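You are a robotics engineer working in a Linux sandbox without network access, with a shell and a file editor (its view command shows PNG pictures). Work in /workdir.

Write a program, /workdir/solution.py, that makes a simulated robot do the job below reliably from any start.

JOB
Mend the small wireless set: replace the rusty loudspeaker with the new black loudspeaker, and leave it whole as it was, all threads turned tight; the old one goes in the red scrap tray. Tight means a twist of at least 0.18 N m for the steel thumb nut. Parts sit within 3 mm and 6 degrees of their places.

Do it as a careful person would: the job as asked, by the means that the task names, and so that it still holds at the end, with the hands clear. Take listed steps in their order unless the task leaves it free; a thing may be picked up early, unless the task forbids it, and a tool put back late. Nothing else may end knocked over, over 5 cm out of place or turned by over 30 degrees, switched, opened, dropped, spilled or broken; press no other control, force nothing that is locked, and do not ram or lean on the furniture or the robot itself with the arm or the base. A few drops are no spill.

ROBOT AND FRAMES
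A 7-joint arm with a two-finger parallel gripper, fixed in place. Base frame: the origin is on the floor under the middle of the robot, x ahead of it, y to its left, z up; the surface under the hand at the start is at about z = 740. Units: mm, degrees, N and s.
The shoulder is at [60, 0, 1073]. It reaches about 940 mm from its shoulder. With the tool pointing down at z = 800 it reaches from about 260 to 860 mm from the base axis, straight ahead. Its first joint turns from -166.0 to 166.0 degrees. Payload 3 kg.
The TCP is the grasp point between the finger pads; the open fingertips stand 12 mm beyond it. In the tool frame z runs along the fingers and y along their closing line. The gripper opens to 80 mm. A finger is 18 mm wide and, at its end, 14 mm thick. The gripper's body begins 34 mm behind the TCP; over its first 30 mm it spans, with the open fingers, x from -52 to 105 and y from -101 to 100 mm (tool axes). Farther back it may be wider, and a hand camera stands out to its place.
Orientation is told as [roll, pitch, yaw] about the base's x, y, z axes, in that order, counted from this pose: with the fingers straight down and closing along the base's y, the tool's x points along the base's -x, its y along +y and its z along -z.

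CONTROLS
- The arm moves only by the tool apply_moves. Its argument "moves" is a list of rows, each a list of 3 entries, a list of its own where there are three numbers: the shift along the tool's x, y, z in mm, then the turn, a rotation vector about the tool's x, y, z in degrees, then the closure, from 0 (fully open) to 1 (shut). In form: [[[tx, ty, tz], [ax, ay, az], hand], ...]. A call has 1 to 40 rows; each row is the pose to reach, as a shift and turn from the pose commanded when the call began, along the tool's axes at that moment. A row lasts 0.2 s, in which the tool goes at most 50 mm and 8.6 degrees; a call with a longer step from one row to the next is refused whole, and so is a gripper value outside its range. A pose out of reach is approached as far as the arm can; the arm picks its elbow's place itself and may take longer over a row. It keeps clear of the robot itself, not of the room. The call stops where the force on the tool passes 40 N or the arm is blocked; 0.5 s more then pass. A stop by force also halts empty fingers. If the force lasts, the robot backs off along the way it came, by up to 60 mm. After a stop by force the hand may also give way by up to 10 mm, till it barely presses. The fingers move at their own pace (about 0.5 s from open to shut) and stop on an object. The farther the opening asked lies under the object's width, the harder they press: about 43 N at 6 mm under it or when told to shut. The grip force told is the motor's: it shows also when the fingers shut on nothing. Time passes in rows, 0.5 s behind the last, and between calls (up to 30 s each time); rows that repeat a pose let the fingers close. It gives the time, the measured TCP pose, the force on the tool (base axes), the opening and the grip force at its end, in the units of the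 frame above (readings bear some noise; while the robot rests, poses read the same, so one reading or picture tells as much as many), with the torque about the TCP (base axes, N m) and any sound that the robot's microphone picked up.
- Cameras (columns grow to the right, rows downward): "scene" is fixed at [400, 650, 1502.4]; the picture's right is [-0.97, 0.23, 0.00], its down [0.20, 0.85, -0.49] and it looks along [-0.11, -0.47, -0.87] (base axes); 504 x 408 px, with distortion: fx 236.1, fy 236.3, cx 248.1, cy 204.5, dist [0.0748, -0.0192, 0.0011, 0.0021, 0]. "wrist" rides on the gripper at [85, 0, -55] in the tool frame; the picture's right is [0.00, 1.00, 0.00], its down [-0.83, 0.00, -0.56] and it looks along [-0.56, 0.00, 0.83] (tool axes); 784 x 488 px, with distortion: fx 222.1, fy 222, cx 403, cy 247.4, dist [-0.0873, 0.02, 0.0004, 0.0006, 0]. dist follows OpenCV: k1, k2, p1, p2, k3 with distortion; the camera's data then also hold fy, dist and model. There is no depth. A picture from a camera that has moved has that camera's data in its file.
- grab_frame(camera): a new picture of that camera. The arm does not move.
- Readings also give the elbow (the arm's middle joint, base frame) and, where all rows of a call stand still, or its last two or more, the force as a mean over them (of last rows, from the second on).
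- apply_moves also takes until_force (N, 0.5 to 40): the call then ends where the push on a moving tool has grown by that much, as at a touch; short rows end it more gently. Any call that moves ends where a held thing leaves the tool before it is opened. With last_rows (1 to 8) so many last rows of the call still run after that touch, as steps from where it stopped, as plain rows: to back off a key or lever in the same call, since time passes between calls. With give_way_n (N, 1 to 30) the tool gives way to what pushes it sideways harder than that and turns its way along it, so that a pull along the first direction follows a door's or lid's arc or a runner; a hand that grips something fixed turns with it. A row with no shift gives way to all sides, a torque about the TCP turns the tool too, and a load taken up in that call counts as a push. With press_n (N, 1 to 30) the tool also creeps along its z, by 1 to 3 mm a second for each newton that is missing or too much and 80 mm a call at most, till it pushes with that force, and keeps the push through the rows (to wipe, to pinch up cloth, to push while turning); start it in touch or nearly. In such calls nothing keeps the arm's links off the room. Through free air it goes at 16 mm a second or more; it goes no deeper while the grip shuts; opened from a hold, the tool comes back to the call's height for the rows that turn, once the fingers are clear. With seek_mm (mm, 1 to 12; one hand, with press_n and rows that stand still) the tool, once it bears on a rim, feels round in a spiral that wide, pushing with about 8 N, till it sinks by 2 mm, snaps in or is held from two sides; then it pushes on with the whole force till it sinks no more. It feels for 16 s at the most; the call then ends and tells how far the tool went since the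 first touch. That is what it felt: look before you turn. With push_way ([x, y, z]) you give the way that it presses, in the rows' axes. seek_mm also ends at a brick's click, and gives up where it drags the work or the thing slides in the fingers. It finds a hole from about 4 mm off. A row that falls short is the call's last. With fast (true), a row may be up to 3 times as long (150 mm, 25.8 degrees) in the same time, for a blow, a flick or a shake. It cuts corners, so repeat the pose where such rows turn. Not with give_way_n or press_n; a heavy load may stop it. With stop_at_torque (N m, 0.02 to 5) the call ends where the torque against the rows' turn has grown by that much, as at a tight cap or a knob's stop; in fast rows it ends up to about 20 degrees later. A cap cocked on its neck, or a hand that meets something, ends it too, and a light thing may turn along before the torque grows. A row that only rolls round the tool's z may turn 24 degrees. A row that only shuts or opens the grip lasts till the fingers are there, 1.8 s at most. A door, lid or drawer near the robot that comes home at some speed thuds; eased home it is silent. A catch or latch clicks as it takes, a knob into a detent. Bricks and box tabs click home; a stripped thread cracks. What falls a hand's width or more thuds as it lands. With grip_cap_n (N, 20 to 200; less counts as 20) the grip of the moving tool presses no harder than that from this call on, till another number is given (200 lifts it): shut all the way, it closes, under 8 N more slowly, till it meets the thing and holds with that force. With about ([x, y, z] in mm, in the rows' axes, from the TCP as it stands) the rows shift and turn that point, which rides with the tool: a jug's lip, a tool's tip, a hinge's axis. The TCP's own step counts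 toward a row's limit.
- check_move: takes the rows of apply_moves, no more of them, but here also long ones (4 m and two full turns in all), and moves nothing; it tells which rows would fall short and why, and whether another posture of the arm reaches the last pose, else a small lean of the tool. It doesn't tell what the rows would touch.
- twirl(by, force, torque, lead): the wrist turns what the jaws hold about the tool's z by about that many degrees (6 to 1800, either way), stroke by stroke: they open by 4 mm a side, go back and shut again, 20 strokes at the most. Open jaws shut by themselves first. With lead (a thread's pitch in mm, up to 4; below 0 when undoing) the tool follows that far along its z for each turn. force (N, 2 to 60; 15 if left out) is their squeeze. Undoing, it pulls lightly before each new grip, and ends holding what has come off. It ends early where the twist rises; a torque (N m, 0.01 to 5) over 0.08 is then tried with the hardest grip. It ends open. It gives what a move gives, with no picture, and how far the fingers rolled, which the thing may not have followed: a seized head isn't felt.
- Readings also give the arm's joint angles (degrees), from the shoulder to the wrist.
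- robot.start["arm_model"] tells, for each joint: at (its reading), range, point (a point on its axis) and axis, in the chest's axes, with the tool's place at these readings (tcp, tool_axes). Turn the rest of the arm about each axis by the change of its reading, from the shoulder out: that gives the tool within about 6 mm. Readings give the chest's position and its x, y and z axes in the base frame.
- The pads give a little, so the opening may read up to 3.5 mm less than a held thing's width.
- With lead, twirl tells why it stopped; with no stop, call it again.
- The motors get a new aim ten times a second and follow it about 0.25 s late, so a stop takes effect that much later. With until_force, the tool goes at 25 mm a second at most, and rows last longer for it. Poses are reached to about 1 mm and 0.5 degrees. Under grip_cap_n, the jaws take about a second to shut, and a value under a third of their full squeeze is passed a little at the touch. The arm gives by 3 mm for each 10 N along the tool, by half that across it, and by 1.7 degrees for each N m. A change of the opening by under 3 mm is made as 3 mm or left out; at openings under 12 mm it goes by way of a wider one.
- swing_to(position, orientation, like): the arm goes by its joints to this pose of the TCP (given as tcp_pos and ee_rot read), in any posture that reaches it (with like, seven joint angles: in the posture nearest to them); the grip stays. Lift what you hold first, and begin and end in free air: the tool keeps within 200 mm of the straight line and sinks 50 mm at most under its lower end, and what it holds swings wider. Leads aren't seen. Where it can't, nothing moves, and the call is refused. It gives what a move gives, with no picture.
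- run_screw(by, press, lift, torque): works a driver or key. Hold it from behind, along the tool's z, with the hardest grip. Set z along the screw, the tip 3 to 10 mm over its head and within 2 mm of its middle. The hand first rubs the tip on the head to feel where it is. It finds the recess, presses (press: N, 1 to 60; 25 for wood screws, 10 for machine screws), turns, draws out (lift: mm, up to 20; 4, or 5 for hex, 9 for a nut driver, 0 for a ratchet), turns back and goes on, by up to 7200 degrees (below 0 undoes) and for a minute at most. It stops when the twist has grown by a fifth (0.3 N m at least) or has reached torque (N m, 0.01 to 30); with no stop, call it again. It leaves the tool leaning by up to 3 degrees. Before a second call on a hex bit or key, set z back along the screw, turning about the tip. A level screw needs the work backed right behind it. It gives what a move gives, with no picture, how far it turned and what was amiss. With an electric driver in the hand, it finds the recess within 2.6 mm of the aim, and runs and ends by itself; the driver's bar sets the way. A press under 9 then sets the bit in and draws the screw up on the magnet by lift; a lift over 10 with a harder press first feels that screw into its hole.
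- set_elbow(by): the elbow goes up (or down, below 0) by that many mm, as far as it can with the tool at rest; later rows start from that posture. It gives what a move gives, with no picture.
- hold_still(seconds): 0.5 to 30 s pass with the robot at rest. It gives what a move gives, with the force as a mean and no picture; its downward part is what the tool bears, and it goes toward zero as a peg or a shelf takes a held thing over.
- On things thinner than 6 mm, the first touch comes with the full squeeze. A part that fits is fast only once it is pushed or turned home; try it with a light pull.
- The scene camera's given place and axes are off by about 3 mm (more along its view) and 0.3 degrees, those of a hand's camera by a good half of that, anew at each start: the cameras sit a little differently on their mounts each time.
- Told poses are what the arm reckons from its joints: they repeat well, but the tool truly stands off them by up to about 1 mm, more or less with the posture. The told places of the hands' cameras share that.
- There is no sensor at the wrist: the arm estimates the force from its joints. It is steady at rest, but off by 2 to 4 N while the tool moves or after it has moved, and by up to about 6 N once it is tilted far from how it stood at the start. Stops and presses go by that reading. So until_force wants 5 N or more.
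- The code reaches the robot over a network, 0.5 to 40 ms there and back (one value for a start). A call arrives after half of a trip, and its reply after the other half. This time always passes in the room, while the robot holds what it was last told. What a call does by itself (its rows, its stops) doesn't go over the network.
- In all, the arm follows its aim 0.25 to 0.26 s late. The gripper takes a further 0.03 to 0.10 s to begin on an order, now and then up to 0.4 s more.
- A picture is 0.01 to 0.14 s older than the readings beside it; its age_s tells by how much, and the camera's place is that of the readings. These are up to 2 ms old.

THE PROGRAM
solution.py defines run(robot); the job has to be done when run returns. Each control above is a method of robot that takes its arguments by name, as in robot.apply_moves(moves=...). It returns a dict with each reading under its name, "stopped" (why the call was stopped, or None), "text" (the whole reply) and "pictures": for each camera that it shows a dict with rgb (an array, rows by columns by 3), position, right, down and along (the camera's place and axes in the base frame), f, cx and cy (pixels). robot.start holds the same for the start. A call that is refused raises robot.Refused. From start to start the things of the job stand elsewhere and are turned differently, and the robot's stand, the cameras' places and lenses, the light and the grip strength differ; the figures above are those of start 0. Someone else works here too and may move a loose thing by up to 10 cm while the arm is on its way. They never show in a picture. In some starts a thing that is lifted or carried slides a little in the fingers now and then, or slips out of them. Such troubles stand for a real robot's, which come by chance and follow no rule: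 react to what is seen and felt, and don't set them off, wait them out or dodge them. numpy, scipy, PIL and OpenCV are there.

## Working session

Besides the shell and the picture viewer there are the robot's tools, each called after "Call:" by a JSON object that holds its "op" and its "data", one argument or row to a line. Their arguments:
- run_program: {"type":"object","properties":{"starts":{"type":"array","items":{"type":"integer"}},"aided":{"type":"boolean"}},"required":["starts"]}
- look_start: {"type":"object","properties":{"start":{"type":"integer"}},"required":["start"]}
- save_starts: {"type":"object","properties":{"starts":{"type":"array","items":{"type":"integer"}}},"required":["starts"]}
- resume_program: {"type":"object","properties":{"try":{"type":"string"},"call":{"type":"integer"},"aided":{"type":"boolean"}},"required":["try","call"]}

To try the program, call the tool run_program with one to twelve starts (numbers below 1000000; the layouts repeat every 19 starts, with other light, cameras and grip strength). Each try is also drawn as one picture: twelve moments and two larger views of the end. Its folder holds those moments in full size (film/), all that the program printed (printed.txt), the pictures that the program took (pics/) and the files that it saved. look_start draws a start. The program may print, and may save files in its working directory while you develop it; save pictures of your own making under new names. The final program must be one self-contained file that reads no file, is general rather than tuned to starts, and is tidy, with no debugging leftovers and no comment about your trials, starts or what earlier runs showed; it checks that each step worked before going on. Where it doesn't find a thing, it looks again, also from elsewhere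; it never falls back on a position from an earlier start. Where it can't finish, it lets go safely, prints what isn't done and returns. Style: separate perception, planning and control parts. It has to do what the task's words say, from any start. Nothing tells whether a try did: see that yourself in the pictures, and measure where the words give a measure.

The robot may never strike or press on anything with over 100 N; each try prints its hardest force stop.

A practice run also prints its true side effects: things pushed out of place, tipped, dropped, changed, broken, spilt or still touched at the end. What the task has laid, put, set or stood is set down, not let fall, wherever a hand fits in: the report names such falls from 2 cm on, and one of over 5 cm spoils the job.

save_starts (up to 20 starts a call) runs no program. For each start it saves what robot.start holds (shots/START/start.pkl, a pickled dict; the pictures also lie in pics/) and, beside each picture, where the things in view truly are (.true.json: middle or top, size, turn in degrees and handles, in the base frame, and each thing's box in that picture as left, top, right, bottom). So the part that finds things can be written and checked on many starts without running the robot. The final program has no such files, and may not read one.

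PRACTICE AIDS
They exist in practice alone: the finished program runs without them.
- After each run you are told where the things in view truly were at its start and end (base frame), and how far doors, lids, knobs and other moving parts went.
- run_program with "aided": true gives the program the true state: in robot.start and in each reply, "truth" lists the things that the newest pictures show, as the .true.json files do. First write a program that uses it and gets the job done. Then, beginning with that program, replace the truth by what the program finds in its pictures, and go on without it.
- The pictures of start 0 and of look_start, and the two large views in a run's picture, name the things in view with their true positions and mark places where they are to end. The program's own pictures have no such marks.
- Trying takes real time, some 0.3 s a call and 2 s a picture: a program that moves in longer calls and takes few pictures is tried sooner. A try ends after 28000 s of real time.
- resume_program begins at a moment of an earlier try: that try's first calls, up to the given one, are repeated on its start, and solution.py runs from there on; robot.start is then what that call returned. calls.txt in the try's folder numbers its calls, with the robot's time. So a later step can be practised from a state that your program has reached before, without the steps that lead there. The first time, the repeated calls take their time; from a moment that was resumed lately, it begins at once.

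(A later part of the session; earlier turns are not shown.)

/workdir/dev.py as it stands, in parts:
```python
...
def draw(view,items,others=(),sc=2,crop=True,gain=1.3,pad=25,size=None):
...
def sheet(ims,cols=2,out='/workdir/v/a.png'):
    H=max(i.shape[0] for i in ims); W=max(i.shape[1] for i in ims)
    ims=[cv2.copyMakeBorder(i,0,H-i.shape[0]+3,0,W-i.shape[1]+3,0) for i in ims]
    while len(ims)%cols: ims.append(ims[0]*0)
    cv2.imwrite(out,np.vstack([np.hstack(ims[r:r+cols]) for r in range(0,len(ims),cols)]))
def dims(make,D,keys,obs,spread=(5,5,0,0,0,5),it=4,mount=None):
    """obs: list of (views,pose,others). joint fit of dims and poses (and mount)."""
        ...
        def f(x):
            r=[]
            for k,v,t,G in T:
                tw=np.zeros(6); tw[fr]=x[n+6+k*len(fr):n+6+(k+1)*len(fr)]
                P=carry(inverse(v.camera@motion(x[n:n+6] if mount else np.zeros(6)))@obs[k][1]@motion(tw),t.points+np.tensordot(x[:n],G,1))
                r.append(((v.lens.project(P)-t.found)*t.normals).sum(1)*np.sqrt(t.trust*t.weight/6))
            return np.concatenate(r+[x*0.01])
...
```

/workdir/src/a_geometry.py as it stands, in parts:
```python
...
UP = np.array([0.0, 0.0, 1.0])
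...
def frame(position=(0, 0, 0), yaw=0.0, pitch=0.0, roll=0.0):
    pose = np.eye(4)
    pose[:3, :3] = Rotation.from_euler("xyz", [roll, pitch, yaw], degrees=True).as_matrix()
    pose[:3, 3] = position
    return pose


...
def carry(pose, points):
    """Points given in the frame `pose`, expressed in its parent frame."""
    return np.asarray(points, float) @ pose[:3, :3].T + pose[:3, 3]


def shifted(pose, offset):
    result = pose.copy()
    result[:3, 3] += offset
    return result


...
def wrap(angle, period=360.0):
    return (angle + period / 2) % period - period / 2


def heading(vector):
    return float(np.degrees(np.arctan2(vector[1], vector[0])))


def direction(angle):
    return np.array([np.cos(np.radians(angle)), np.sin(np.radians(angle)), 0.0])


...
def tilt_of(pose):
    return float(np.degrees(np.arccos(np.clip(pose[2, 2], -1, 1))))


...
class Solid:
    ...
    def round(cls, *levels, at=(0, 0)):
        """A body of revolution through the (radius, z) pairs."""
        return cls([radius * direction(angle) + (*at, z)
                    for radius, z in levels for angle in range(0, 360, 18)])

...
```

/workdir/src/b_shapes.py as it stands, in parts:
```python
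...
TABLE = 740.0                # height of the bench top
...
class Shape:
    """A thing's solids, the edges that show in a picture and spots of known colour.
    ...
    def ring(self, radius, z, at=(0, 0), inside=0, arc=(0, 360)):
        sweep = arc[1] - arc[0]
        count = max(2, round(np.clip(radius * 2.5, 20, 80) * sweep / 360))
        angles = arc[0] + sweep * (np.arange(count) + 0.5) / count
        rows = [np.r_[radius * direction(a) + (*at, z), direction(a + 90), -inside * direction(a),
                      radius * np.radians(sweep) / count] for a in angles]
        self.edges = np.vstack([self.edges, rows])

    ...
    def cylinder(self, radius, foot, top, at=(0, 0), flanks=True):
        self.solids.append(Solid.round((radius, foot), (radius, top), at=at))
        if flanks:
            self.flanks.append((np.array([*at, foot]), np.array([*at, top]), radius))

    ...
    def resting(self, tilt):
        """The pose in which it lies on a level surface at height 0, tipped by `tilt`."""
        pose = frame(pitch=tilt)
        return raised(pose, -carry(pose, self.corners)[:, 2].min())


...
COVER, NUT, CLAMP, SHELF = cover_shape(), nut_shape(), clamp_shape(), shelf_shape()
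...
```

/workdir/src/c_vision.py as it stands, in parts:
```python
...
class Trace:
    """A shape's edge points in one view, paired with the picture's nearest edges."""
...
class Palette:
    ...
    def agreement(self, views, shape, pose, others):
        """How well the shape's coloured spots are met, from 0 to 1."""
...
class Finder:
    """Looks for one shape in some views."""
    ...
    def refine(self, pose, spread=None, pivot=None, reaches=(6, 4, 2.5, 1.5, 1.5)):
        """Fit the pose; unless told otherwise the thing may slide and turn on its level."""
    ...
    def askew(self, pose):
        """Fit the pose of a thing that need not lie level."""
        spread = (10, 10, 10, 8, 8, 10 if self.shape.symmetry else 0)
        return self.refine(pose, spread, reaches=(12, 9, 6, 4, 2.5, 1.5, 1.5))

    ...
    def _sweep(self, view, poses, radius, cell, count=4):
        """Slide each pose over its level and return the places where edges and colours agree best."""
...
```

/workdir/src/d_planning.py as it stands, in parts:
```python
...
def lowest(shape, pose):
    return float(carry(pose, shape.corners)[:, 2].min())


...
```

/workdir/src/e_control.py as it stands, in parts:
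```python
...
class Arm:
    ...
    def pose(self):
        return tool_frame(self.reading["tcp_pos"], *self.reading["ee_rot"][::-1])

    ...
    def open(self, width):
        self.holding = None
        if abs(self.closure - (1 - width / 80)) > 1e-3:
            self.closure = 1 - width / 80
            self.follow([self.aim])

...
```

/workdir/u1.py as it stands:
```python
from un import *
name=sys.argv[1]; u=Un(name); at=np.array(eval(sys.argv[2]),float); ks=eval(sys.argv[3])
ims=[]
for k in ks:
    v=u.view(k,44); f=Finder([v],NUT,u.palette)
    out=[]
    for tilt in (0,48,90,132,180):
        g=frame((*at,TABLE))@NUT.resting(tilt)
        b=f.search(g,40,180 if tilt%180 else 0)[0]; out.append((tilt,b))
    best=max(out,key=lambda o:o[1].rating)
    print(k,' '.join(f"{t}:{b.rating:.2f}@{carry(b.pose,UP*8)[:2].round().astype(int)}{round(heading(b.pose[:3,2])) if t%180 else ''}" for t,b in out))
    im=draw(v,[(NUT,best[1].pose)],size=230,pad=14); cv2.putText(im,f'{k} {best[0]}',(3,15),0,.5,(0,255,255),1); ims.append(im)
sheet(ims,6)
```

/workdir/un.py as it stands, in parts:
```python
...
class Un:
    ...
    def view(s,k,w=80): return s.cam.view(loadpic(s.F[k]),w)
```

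View /workdir/v/a.png

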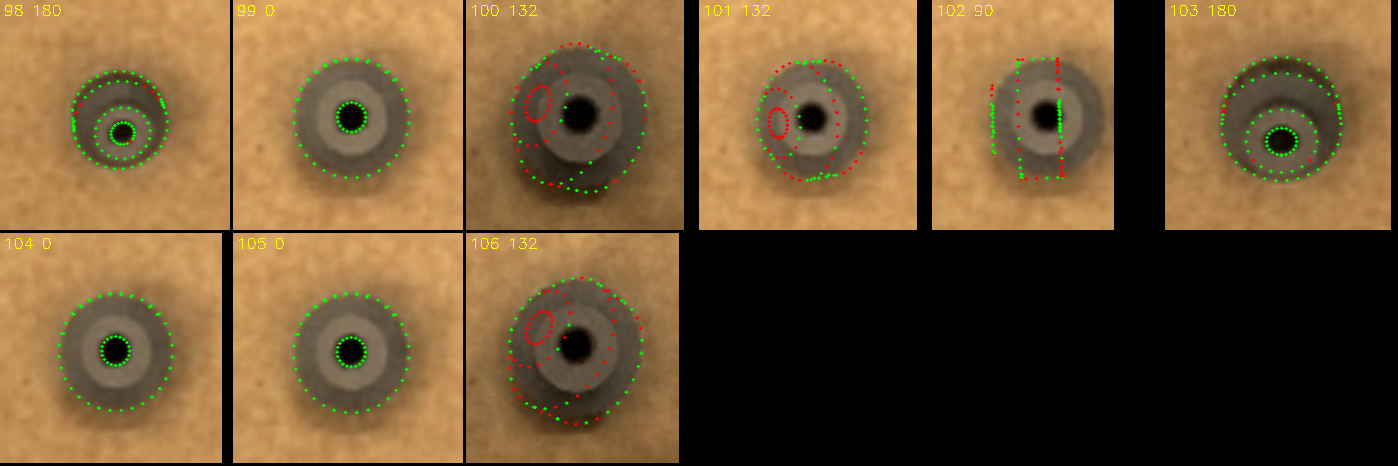

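```bash
cd /workdir; sed -n 1,130p src/c_vision.py; cat > u2.py <<'E'
from un import *
u=Un('043_start206')
true=frame((327.6,457,TABLE))@NUT.resting(180)
for k in (98,99,100,101,102,106):
    v=u.view(k,44); f=Finder([v],NUT,u.palette)
    g=frame((322,412,TABLE))@NUT.resting(180)
    print(k,[ (p[:2,3].round(1),round(f.refine(p).rating,2)) for p in f._sweep(v,[g],50,1.0)], 'from true',round(f.refine(true).rating,2),round(f.refine(true,reaches=(2.5,1.5)).rating,2),f.refine(true,reaches=(2.5,1.5)).pose[:2,3])
E
python3 u2.py
```

```text
# =============================================================================
# Perception
# =============================================================================

class Lens:
    """A pinhole camera with OpenCV's distortion."""

    def __init__(self, picture):
        self.focus = np.array([picture["f"], picture.get("fy", picture["f"])], float)
        self.centre = np.array([picture["cx"], picture["cy"]], float)
        self.distortion = np.array(picture.get("dist", np.zeros(5)), float)
        self.size = np.array(picture["rgb"].shape[1::-1])

    def project(self, points):
        """Pixels of points in the camera's frame; those behind it land far outside."""
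        flat = points[..., :2] / np.maximum(points[..., 2:], 1e-3)
        x, y = np.moveaxis(np.clip(flat, -4, 4), -1, 0)
        k1, k2, p1, p2, k3 = self.distortion
        square = x * x + y * y
        scale = 1 + square * (k1 + square * (k2 + square * k3))
        bent = np.stack([x * scale + 2 * p1 * x * y + p2 * (square + 2 * x * x),
                         y * scale + 2 * p2 * x * y + p1 * (square + 2 * y * y)], axis=-1)
        return np.where(points[..., 2:] > 1, bent * self.focus + self.centre, -1e4)

    def rays(self, pixels):
        flat = cv2.undistortPoints(((pixels - self.centre) / self.focus).reshape(-1, 1, 2), np.eye(3), self.distortion)
        return np.concatenate([flat, np.ones_like(flat[..., :1])], axis=-1).reshape(*pixels.shape[:-1], 3)

    def shows(self, pixels, border=4):
        return np.all((pixels > border) & (pixels < self.size - 1 - border), axis=-1)


def camera_pose(picture):
    pose = np.eye(4)
    axes = np.array([picture["right"], picture["down"], picture["along"]], float).T
    pose[:3, :3] = Rotation.from_matrix(axes).as_matrix()
    pose[:3, 3] = picture["position"]
    return pose


class View:
    """One picture, the camera's pose and the things known to stand in its way."""

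    def __init__(self, picture, camera, tool=None, blockers=()):
        self.image = np.asarray(picture["rgb"], np.float32)
        self.lens = Lens(picture)
        self.camera = camera
        self.tool = tool
        self.blockers = list(blockers)      # (shape, pose) pairs

    @property
    def eye(self):
        return self.camera[:3, 3]

    def project(self, points):
        return self.lens.project(carry(inverse(self.camera), points))

    def sample(self, pixels):
        pixels = pixels.astype(np.float32)
        return cv2.remap(self.image, pixels[..., 0], pixels[..., 1], cv2.INTER_LINEAR,
                         borderMode=cv2.BORDER_REPLICATE)

    def shows(self, points):
        """Whether each point lies in the picture and beside the hand's outline."""
        pixels = self.project(points)
        column, row = np.moveaxis(np.clip(pixels, 0, self.lens.size - 1).astype(int) // 4, -1, 0)
        return self.lens.shows(pixels) & self._clear[row, column]

    @cached_property
    def _clear(self):
        pixels = np.stack(np.meshgrid(*(np.arange(2, size + 4, 4.0) for size in self.lens.size)), axis=-1)
        far = carry(self.camera, self.lens.rays(pixels).reshape(-1, 3) * 300)
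        hidden = self._hidden(far, self.blockers, 2.0).reshape(pixels.shape[:2])
        return cv2.dilate(hidden.astype(np.uint8), np.ones((3, 3))) == 0

    def _hidden(self, points, things, grow):
        hidden = np.zeros(len(points), bool)
        for shape, pose in things:
            local = inverse(pose)
            hidden |= shape.hides(carry(local, self.eye), carry(local, points), grow)
        return hidden

    def sees(self, points, others=(), grow=1.2):
        """Whether each point lies in the picture with nothing in front of it."""
        seen = self.lens.shows(self.project(points))
        seen[seen] = ~self._hidden(points[seen], (*self.blockers, *others), grow)
        return seen


class Trace:
    """A shape's edge points in one view, paired with the picture's nearest edges."""

    def __init__(self, view, shape, pose, reach, others):
        rows = shape.outline(carry(inverse(pose), view.eye))
        seen = view.sees(carry(pose, rows[:, :3]), others)
        self.shown = rows[seen, 9].sum() / max(rows[:, 9].sum(), 1.0)
        rows = rows[seen]
        self.points = rows[:, :3]
        pixels = view.project(carry(pose, self.points))
        ahead = view.project(carry(pose, self.points + rows[:, 3:6] * 0.2)) - pixels
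        brighter = view.project(carry(pose, self.points + rows[:, 6:9] * 0.2)) - pixels
        self.weight = np.minimum(np.linalg.norm(ahead, axis=1) / 0.2 * rows[:, 9], 6.0)
        along = unit(ahead)
        self.normals = along[:, ::-1] * (1, -1)
        self.found = pixels
        self.contrast = np.zeros(len(rows))
        if len(rows):
            self._match(view, pixels, along, np.sign((brighter * self.normals).sum(axis=1)), reach)

    def _match(self, view, pixels, along, polarity, reach):
        steps = np.arange(-reach - 1.5, reach + 1.6, 0.5)
        across = pixels[:, None] + self.normals[:, None] * steps[:, None]
        profile = np.mean([view.sample(across + along[:, None] * k) for k in (-2, -1, 0, 1, 2)], axis=0)
        slope = (profile[:, 3:] + profile[:, 2:-1] - profile[:, 1:-2] - profile[:, :-3]) / 2
        steps = steps[:-3] + 0.75
        steep = np.linalg.norm(slope, axis=2) * (slope.sum(axis=2) * polarity[:, None] >= 0)
        before, middle, after = steep[:, :-2], steep[:, 1:-1], steep[:, 2:]
        level = np.linalg.norm(profile[:, 2:-3], axis=2) + 30
        contrast = middle / level * ((middle >= before) & (middle > after))
        best = np.argmax(np.sqrt(contrast) * np.exp(-0.5 * (steps[1:-1] / reach) ** 2), axis=1)
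        pick = np.arange(len(pixels)), best
        bend = np.minimum(before[pick] - 2 * middle[pick] + after[pick], -1e-6)
        offset = steps[1:-1][best] + np.clip(0.25 * (before[pick] - after[pick]) / bend, -0.25, 0.25)
        self.found = pixels + self.normals * offset[:, None]
        self.contrast = contrast[pick]

    @property
    def trust(self):
        return ramp(self.contrast, 0.012, 0.052)

98 [(array([327., 457.]), 0.92), (array([330., 454.]), 0.92), (array([326., 453.]), 0.92), (array([331., 458.]), 0.92)] from true 0.92 0.92 [327.56 456.84]
99 [(array([328., 457.]), 0.91), (array([332., 458.]), 0.5), (array([329., 461.]), 0.46), (array([324., 456.]), 0.91)] from true 0.91 0.91 [327.37 456.95]
100 [(array([328., 458.]), 0.72), (array([325., 455.]), 0.72), (array([332., 457.]), 0.44), (array([324., 459.]), 0.33)] from true 0.72 0.72 [327.09 457.09]
101 [(array([328., 458.]), 0.91), (array([332., 457.]), 0.49), (array([325., 455.]), 0.91), (array([329., 454.]), 0.4)] from true 0.91 0.91 [327.44 457.06]
102 [(array([328., 458.]), 0.9), (array([325., 455.]), 0.9), (array([332., 457.]), 0.45), (array([329., 454.]), 0.38)] from true 0.9 0.9 [327.6  457.01]
106 [(array([328., 458.]), 0.69), (array([332., 457.]), 0.39), (array([325., 455.]), 0.27), (array([331., 461.]), 0.43)] from true 0.69 0.69 [327.35 457.14]
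```

```bash
cd /workdir; python3 u1.py 043_start206 "(347,402)" "[109,110,111,112,114,115,116,127,128,129,132,133]"
```

```text
109 0:0.49@[345 404] 48:0.61@[343 407]-56 90:0.75@[343 407]-66 132:0.57@[345 404]108 180:0.40@[341 409]
110 0:0.55@[343 408] 48:0.63@[343 407]-60 90:0.75@[343 407]-66 132:0.58@[345 404]105 180:0.49@[342 414]
111 0:0.36@[344 408] 48:0.59@[344 407]-73 90:0.77@[344 406]-68 132:0.52@[346 400]116 180:0.38@[341 414]
112 0:0.06@[346 406] 48:0.07@[310 441]38 90:0.09@[306 431]-57 132:0.10@[303 442]-142 180:0.06@[348 400]
114 0:0.87@[349 401] 48:0.57@[347 402]-18 90:0.41@[339 413]139 132:0.54@[350 402]-131 180:0.79@[349 401]
115 0:0.75@[351 400] 48:0.65@[350 400]-27 90:0.66@[350 401]-37 132:0.56@[353 399]157 180:0.87@[349 401]
116 0:0.83@[348 399] 48:0.77@[348 401]-76 90:0.62@[345 402]-51 132:0.69@[349 397]107 180:0.88@[349 400]
127 0:0.49@[346 404] 48:0.73@[343 405]-24 90:0.80@[343 406]-30 132:0.62@[346 404]156 180:0.45@[340 407]
128 0:0.51@[343 406] 48:0.67@[343 405]-22 90:0.78@[343 406]-29 132:0.64@[347 404]142 180:0.51@[337 408]
129 0:0.43@[322 421] 48:0.58@[343 406]-38 90:0.80@[343 406]-29 132:0.58@[349 403]152 180:0.38@[336 410]
132 0:0.85@[347 402] 48:0.58@[346 403]-28 90:0.46@[345 405]-48 132:0.56@[347 400]90 180:0.81@[346 403]
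133 0:0.75@[349 402] 48:0.65@[347 402]-20 90:0.68@[347 403]-33 132:0.59@[349 399]89 180:0.86@[346 403]
```

View /workdir/v/a.png

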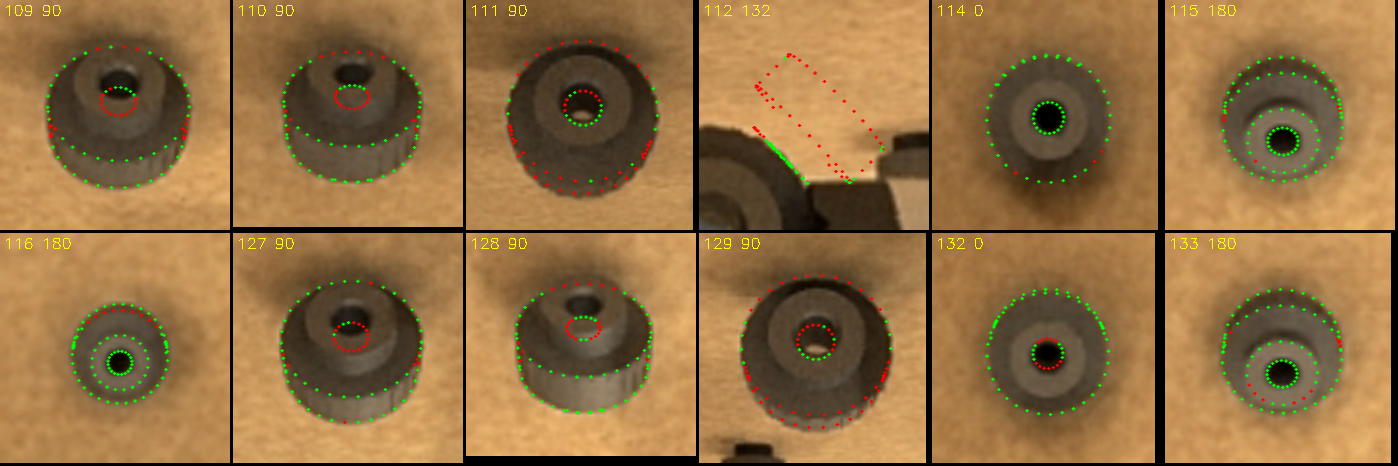

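```bash
cd /workdir; cat > u3.py <<'E'
from un import *
u=Un('043_start206')
def L(v,pose): return Trace(v,NUT,pose,1.5,()).weight.sum()
ims=[]
for k,at in ((109,(344,405)),(110,(344,405)),(111,(344,405)),(127,(344,405)),(128,(344,405)),(129,(344,405)),(114,(349,401)),(132,(347,402)),(99,(327,457)),(100,(327,457))):
    v=u.view(k,44); f=Finder([v],NUT,u.palette); out=[]
    for tilt in (0,48,90,180):
        for yaw in range(0,360,15) if tilt%180 else (0,):
            g=frame((0,0,TABLE),yaw)@NUT.resting(tilt); g=shifted(g,(np.r_[at,0]-carry(g,UP*9))*(1,1,0))
            s=f.refine(g); out.append((L(v,s.pose)*(s.rating-.45),tilt,s))
    out.sort(key=lambda o:-o[0]); seen=[]; txt=''
    for e,t,s in out:
        h=round(heading(s.pose[:3,2])) if t%180 else 0
        if not any(t==a and abs(wrap(h-b))<20 for a,b in seen) and len(seen)<4: seen.append((t,h)); txt+=f" | {t},{h}: e{e:.0f} r{s.rating:.2f}"
    print(k,txt); ims.append(draw(v,[(NUT,out[0][2].pose)],size=230,pad=14))
sheet(ims,5)
E
python3 u3.py
```

```text
109  | 90,-66: e71 r0.75 | 48,-72: e41 r0.63 | 48,-94: e32 r0.58 | 48,-22: e16 r0.52
110  | 90,-66: e69 r0.75 | 48,-54: e38 r0.62 | 48,-78: e38 r0.62 | 48,-106: e31 r0.59
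111  | 90,-66: e93 r0.78 | 48,-70: e41 r0.59 | 48,-49: e23 r0.53 | 90,114: e23 r0.51
127  | 90,-30: e86 r0.80 | 48,-24: e66 r0.73 | 48,7: e41 r0.62 | 90,150: e32 r0.55
128  | 90,-29: e75 r0.78 | 48,-22: e48 r0.67 | 48,-65: e48 r0.66 | 48,11: e39 r0.62
129  | 90,-31: e102 r0.80 | 90,152: e92 r0.68 | 48,-44: e37 r0.58 | 48,-15: e28 r0.55
114  | 180,0: e74 r0.79 | 0,0: e67 r0.87 | 90,-63: e20 r0.59 | 48,48: e19 r0.55
132  | 180,0: e85 r0.81 | 0,0: e72 r0.85 | 48,-29: e25 r0.58 | 48,-91: e22 r0.57
99  | 180,0: e89 r0.91 | 0,0: e69 r0.94 | 48,-165: e24 r0.59 | 90,-88: e23 r0.61
100  | 180,0: e71 r0.72 | 0,0: e48 r0.70 | 48,-64: e14 r0.51 | 48,137: e6 r0.47
```

View /workdir/v/a.png

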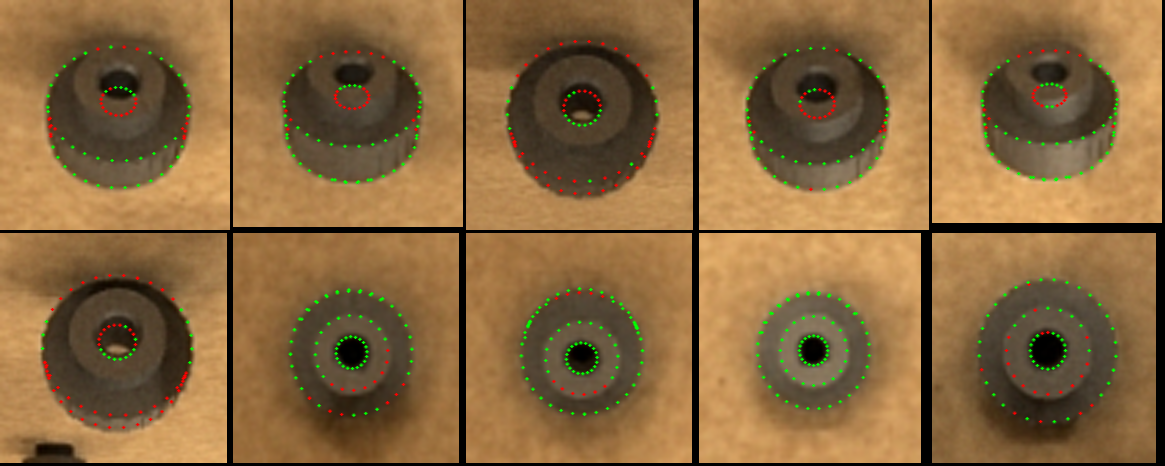

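```bash
cd /workdir; cat > u4.py <<'E'
from un import *
u=Un('043_start206')
ims=[]
for k,h in ((109,114),(111,114),(128,151),(129,151)):
    v=u.view(k,44); f=Finder([v],NUT,u.palette)
    w=frame((0,0,TABLE),h+180)@NUT.resting(90); w=shifted(w,(np.r_[344,405,0]-carry(w,UP*9))*(1,1,0))
    w=f.refine(w).pose
    g=w@frame((0,0,21),pitch=180)
    s=f.refine(g); s2=f.refine(g,reaches=(2.5,1.5,1.5)); s3=f.askew(s2.pose)
    print(k,round(heading(w[:3,2])),s.rating,s2.rating,s3.rating,tilt_of(s3.pose),lowest(NUT,s3.pose), carry(w,UP*10.5),carry(s.pose,UP*10.5),carry(s2.pose,UP*10.5), u.palette.agreement([v],NUT,s2.pose,()))
    ims.append(draw(v,[(NUT,g)],size=340,pad=10,gain=1.9)); ims.append(draw(v,[(NUT,s2.pose)],size=340,pad=10,gain=1.9))
sheet(ims,4)
E
python3 u4.py
```

```text
109 -66 0.40339796562227687 0.4037942689144773 0.4119248785534011 90.26072742178833 740.8096336270761 [344.24 405.09 753.  ] [344.24 405.14 753.  ] [344.24 405.14 753.  ] 0.36083483695983887
111 -67 0.5077728734221689 0.5076714099251016 0.5660552422320696 91.18914781811299 741.0160799329816 [344.73 404.03 753.  ] [344.79 403.9  753.  ] [344.8  403.86 753.  ] 0.4417007863521576
128 -30 0.5583410517332481 0.5592585497311429 0.5544777973593141 90.00702625036585 740.8441111852135 [345.21 404.54 753.  ] [345.19 404.56 753.  ] [345.19 404.56 753.  ] 0.472922682762146
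129 -30 0.6841817307023261 0.6843667534936477 0.7219945015768804 90.04555129237421 740.9765045798069 [345.37 404.61 753.  ] [345.46 404.55 753.  ] [345.47 404.55 753.  ] 0.6415723562240601
```

View /workdir/v/a.png

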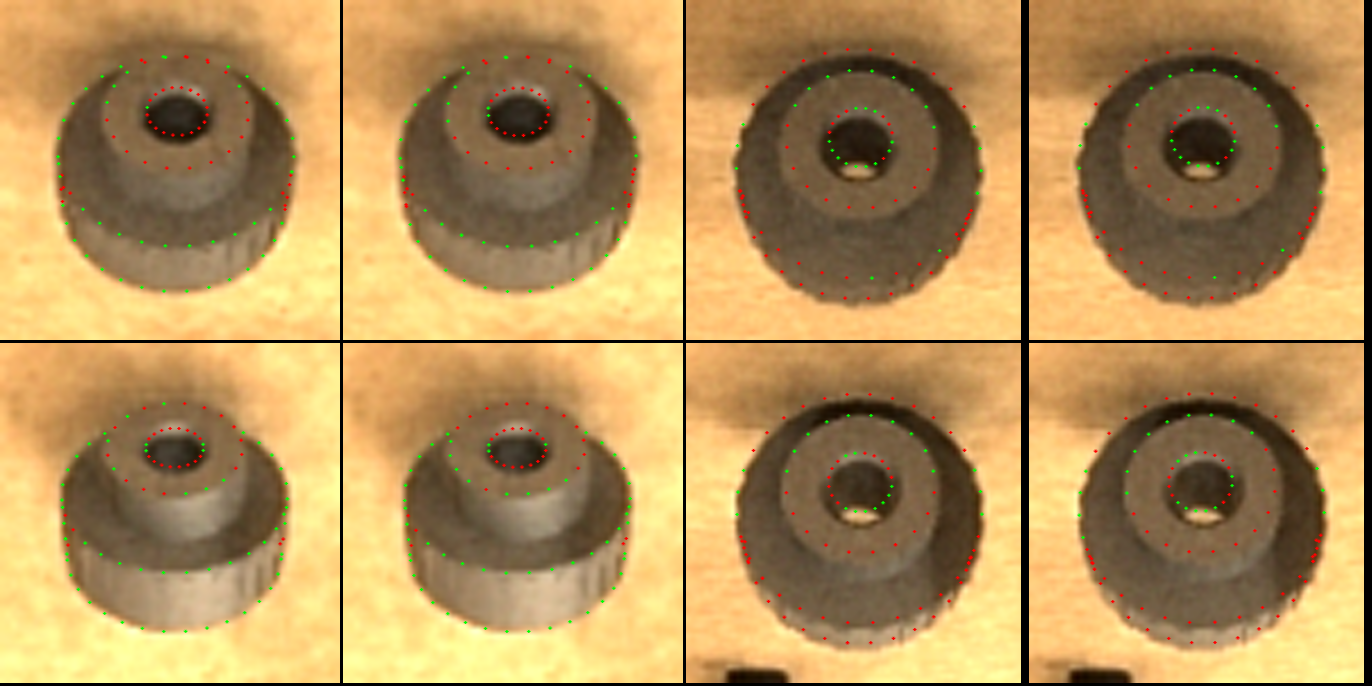

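```bash
cd /workdir; cat > u5.py <<'E'
from un import *
def make(D):
    s = Shape("nut", symmetry=0, tilts=(0, 48, 90, 180))
    s.cylinder(D['R'], D['h'], D['H']); s.cylinder(D['r'], 0, D['h'])
    for radius, z in ((D['R'], D['H']), (D['R'], D['h']), (D['r'], 0),(D['r'], D['h']), (D['b'], 0), (D['b'], D['H'])):
        n=s.edges.shape[0]; angles=np.arange(24)*15.
        s.edges=np.vstack([s.edges,[np.r_[radius*direction(a)+(0,0,z),direction(a+90),0,0,0,radius*.26] for a in angles]])
    return s
u=Un('043_start206'); obs=[]
for ks,h in (((109,110,111),114),((127,128,129),151)):
    V=[u.view(k,44) for k in ks]; f=Finder(V,NUT)
    w=frame((0,0,TABLE),h+180)@NUT.resting(90); w=shifted(w,(np.r_[344,405,0]-carry(w,UP*9))*(1,1,0))
    obs.append((V,f.refine(f.refine(w).pose@frame((0,0,21),pitch=180)).pose,()))
for ks,at in (((98,99,100,103,106),(327.5,457)),((114,115,116,121,124),(349,401))):
    V=[u.view(k,44) for k in ks]; obs.append((V,Finder(V,NUT).refine(frame((*at,TABLE))@NUT.resting(180)).pose,()))
D=dict(R=13,r=7.5,h=6,H=15,b=3.2)
D,P,_=dims(make,D,['R','r','h','H','b'],obs,spread=(5,5,2,3,3,0))
for p in P: print(lowest(make(D),p))
E
python3 u5.py; python3 - <<'E'
import pickle,glob,collections,numpy as np
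C=collections.Counter()
for d in sorted(glob.glob('/workdir/runs/0*_start*')):
    try: m=pickle.load(open(d+'/meta.pkl','rb'))
    except: continue
    for p in m['pics']:
        for t in p.get('truth',[]):
            if 'thumb nut' in t['name'] and 'centre' in t and t['centre'][2]<760 and t['tilt']>10:
                C[(round(t['tilt']/4)*4,round(t['centre'][2]))]+=1; ex=t
print(sorted(C.items())); print(ex)
E
```

```text
{'R': 13.16, 'r': 8.01, 'h': 5.37, 'H': 13.94, 'b': 3.21} med 0.148 fix 
    [348.45 395.71 753.46] -65.85 89.02
    [354.13 399.49 753.65] -29.37 88.69
    [327.36 457.17 755.01] 180.0 178.8
    [348.9  400.9  754.89] -180.0 178.95
740.3979781974463
740.622002598174
740.7933044375134
740.706699512563
[((180, 747), 3)]
{'name': 'steel thumb nut', 'centre': [532.0, -482.0, 747.0], 'size': [26.0, 26.0, 15.0], 'yaw': 67.0, 'tilt': 180, 'foot_top_z': [740.0, 755.0]}
```

```bash
cd /workdir; python3 - <<'E'
import pickle,glob,collections,numpy as np
for d in sorted(glob.glob('/workdir/runs/0*_start*')):
    try: m=pickle.load(open(d+'/meta.pkl','rb'))
    except Exception as e: continue
    C=collections.Counter()
    for p in m['pics']:
        for t in p.get('truth',[]):
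            if ('thumb nut' in t['name'] or 'clamp' in t['name']) and 'centre' in t and t.get('tilt',0)>10 and t['foot_top_z'][0]<745:
                C[(t['name'][:5],round(t['tilt']),round(t['centre'][2]))]+=1
    if C: print(d[-14:],dict(C))
E
ls runs/039_start45 runs/040_start52; grep -c . runs/040_start52/steps.log; grep -n "nut.*tilt1[0-9][0-9]" runs/040_start52/steps.log runs/039_start45/steps.log | head
```

```text
ns/040_start52 {('steel', 180, 747): 3}
ns/040_start53 {('white', 104, 753): 6}
ns/040_start55 {('white', 103, 753): 6}
ns/040_start56 {('white', 103, 753): 3, ('white', 104, 753): 3}
ns/040_start58 {('white', 104, 753): 6}
ns/040_start60 {('white', 103, 753): 6}
runs/039_start45:
bench.pkl
calls.log
calls.txt
film
film.png
meta.pkl
pics
printed.txt
solution.py
steps.log

runs/040_start52:
bench.pkl
calls.log
calls.txt
film
film.png
meta.pkl
pics
printed.txt
solution.py
steps.log
380
runs/040_start52/steps.log:251:[509 t874 p115]  loose thumb nut True 0.94/58 [ 532.91 -481.9   755.  ] err[0.9 0.1 0.5] dyaw0.0 tilt180.0/180
runs/040_start52/steps.log:255:[513 t894 p116]  loose thumb nut True 0.92/38 [ 532.97 -482.01  755.  ] err[ 1.  -0.   0.5] dyaw0.0 tilt180.0/180
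runs/040_start52/steps.log:256:[515 t900 p117]  loose thumb nut True 0.79/27 [ 532.97 -482.13  755.  ] err[ 1.  -0.1  0.5] dyaw0.0 tilt180.0/180
runs/040_start52/steps.log:257:[520 t908 p118]  held thumb nut 0.68/12 [0.82 0.   2.99] d [-0.7 -0.9 -0.1 -0.1  0.  -0. ] w 24.8 err[0.4 0.5 1.1] dyaw0.0 tilt179.8/180
runs/039_start45/steps.log:288:[586 t882 p134]  loose thumb nut True 0.85/46 [825.53 199.77 855.  ] err[ 0.5 -1.2 -0.5] dyaw0.0 tilt180.0/178
runs/039_start45/steps.log:292:[589 t901 p135]  seat thumb nut False 0.04/3 [ 33.01   2.06  15.   -31.42 177.24   0.  ] err[ 0.5 -1.2 -0.5] dyaw0.0 tilt180.0/178
runs/039_start45/steps.log:296:[591 t909 p136]  loose thumb nut True 0.81/45 [824.75 200.02 855.  ] err[-0.2 -1.  -0.5] dyaw0.0 tilt180.0/178
runs/039_start45/steps.log:298:[593 t917 p137]  seat thumb nut False 0.04/3 [ 32.43   1.49  15.   177.24  31.42  -0.  ] err[-0.2 -1.  -0.5] dyaw0.0 tilt180.0/178
runs/039_start45/steps.log:302:[595 t925 p138]  loose thumb nut True 0.82/45 [824.94 199.83 855.  ] err[-0.1 -1.2 -0.5] dyaw0.0 tilt180.0/178
runs/039_start45/steps.log:304:[597 t934 p139]  seat thumb nut False 0.03/3 [ 32.69   1.57  15.   -31.42 177.24   0.  ] err[-0.1 -1.2 -0.5] dyaw0.0 tilt180.0/178
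```

```bash
cd /workdir; cat > u6.py <<'E'
from un import *
def make(r=8,base=True,fl=True,b=3.2):
    shape = Shape("nut", symmetry=0, tilts=(0, 50, 90, 180))
    shape.cylinder(13.0, 6, 15)
    shape.cylinder(r, 0, 6, flanks=fl)
    for radius, z in [(13.0, 15), (13.0, 6), (r, 0), (b, 0), (b, 15)]+[(r,6)]*base:
        shape.ring(radius, z)
    return shape
u=Un('043_start206'); u2=Un('043_start210')
cases=[(u,k,(344,405),90,114) for k in (109,110,111)]+[(u,k,(345,405),90,151) for k in (127,128,129)]+[(u,k,(348,401),180,0) for k in (114,115,116,132,133)]+[(u,k,(327,457),180,0) for k in (98,99,100,106)]+[(u,k,(327,410),0,0) for k in (95,96)]
for name,S,zs in (('old',make(7.5,False,False),0),('r8',make(8,False,False),0),('r8 base fl',make(),0),('r8 base fl z',make(),1),('r8 z',make(8,False,False),1)):
    line=[]
    for w,k,at,T,H in cases:
        v=w.view(k,44); f=Finder([v],S); out=[]
        for tilt in S.tilts:
            for yaw in range(0,360,30) if tilt%180 else (0,):
                g=frame((0,0,TABLE),yaw)@S.resting(tilt); g=shifted(g,(np.r_[at,0]-carry(g,UP*10))*(1,1,0))
                s=f.refine(g,(10,10,zs,0,0,10*bool(tilt%180))); ok=tilt==T and (tilt%180==0 or abs(wrap(heading(s.pose[:3,2])-H))<20)
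                out.append((Trace(v,S,s.pose,1.5,()).weight.sum()*(s.rating-.4),ok,s.rating))
        a=max(o for o in out if o[1]); b=max(o for o in out if not o[1]); line.append(f"{a[0]-b[0]:4.0f}/{a[2]*100:.0f}")
    print(f"{name:13}",' '.join(line))
E
time python3 u6.py
```

```text
calib 0.939529085591769
old              1/67    9/74   20/73   18/75    7/76   15/73   10/79   44/87   23/88   16/81   41/85   29/92   23/91   27/72   26/69   45/89   85/89
r8              23/74   24/79   75/85   49/84   24/82   61/85   27/86   56/91   21/86   33/87   52/90   28/90   31/95   72/87   75/87   45/89   89/88
r8 base fl      49/75   44/79   89/82   65/81   43/81   82/83   49/86   70/90   28/84   43/85   65/87   35/87   62/95   95/87   98/87   45/89   89/88
r8 base fl z    47/76   44/79   84/84   64/82   42/81   80/83   51/87   70/90   28/84   45/86   62/88   34/87   62/95   85/89   87/89   43/89  107/89
r8 z            21/74   24/80   71/87   47/85   22/82   59/85   28/87   54/92   21/86   36/89   49/90   27/90   31/95   60/89   62/88   43/89  105/89
real	0m29.433s
user	0m29.592s
sys	0m0.115s
```

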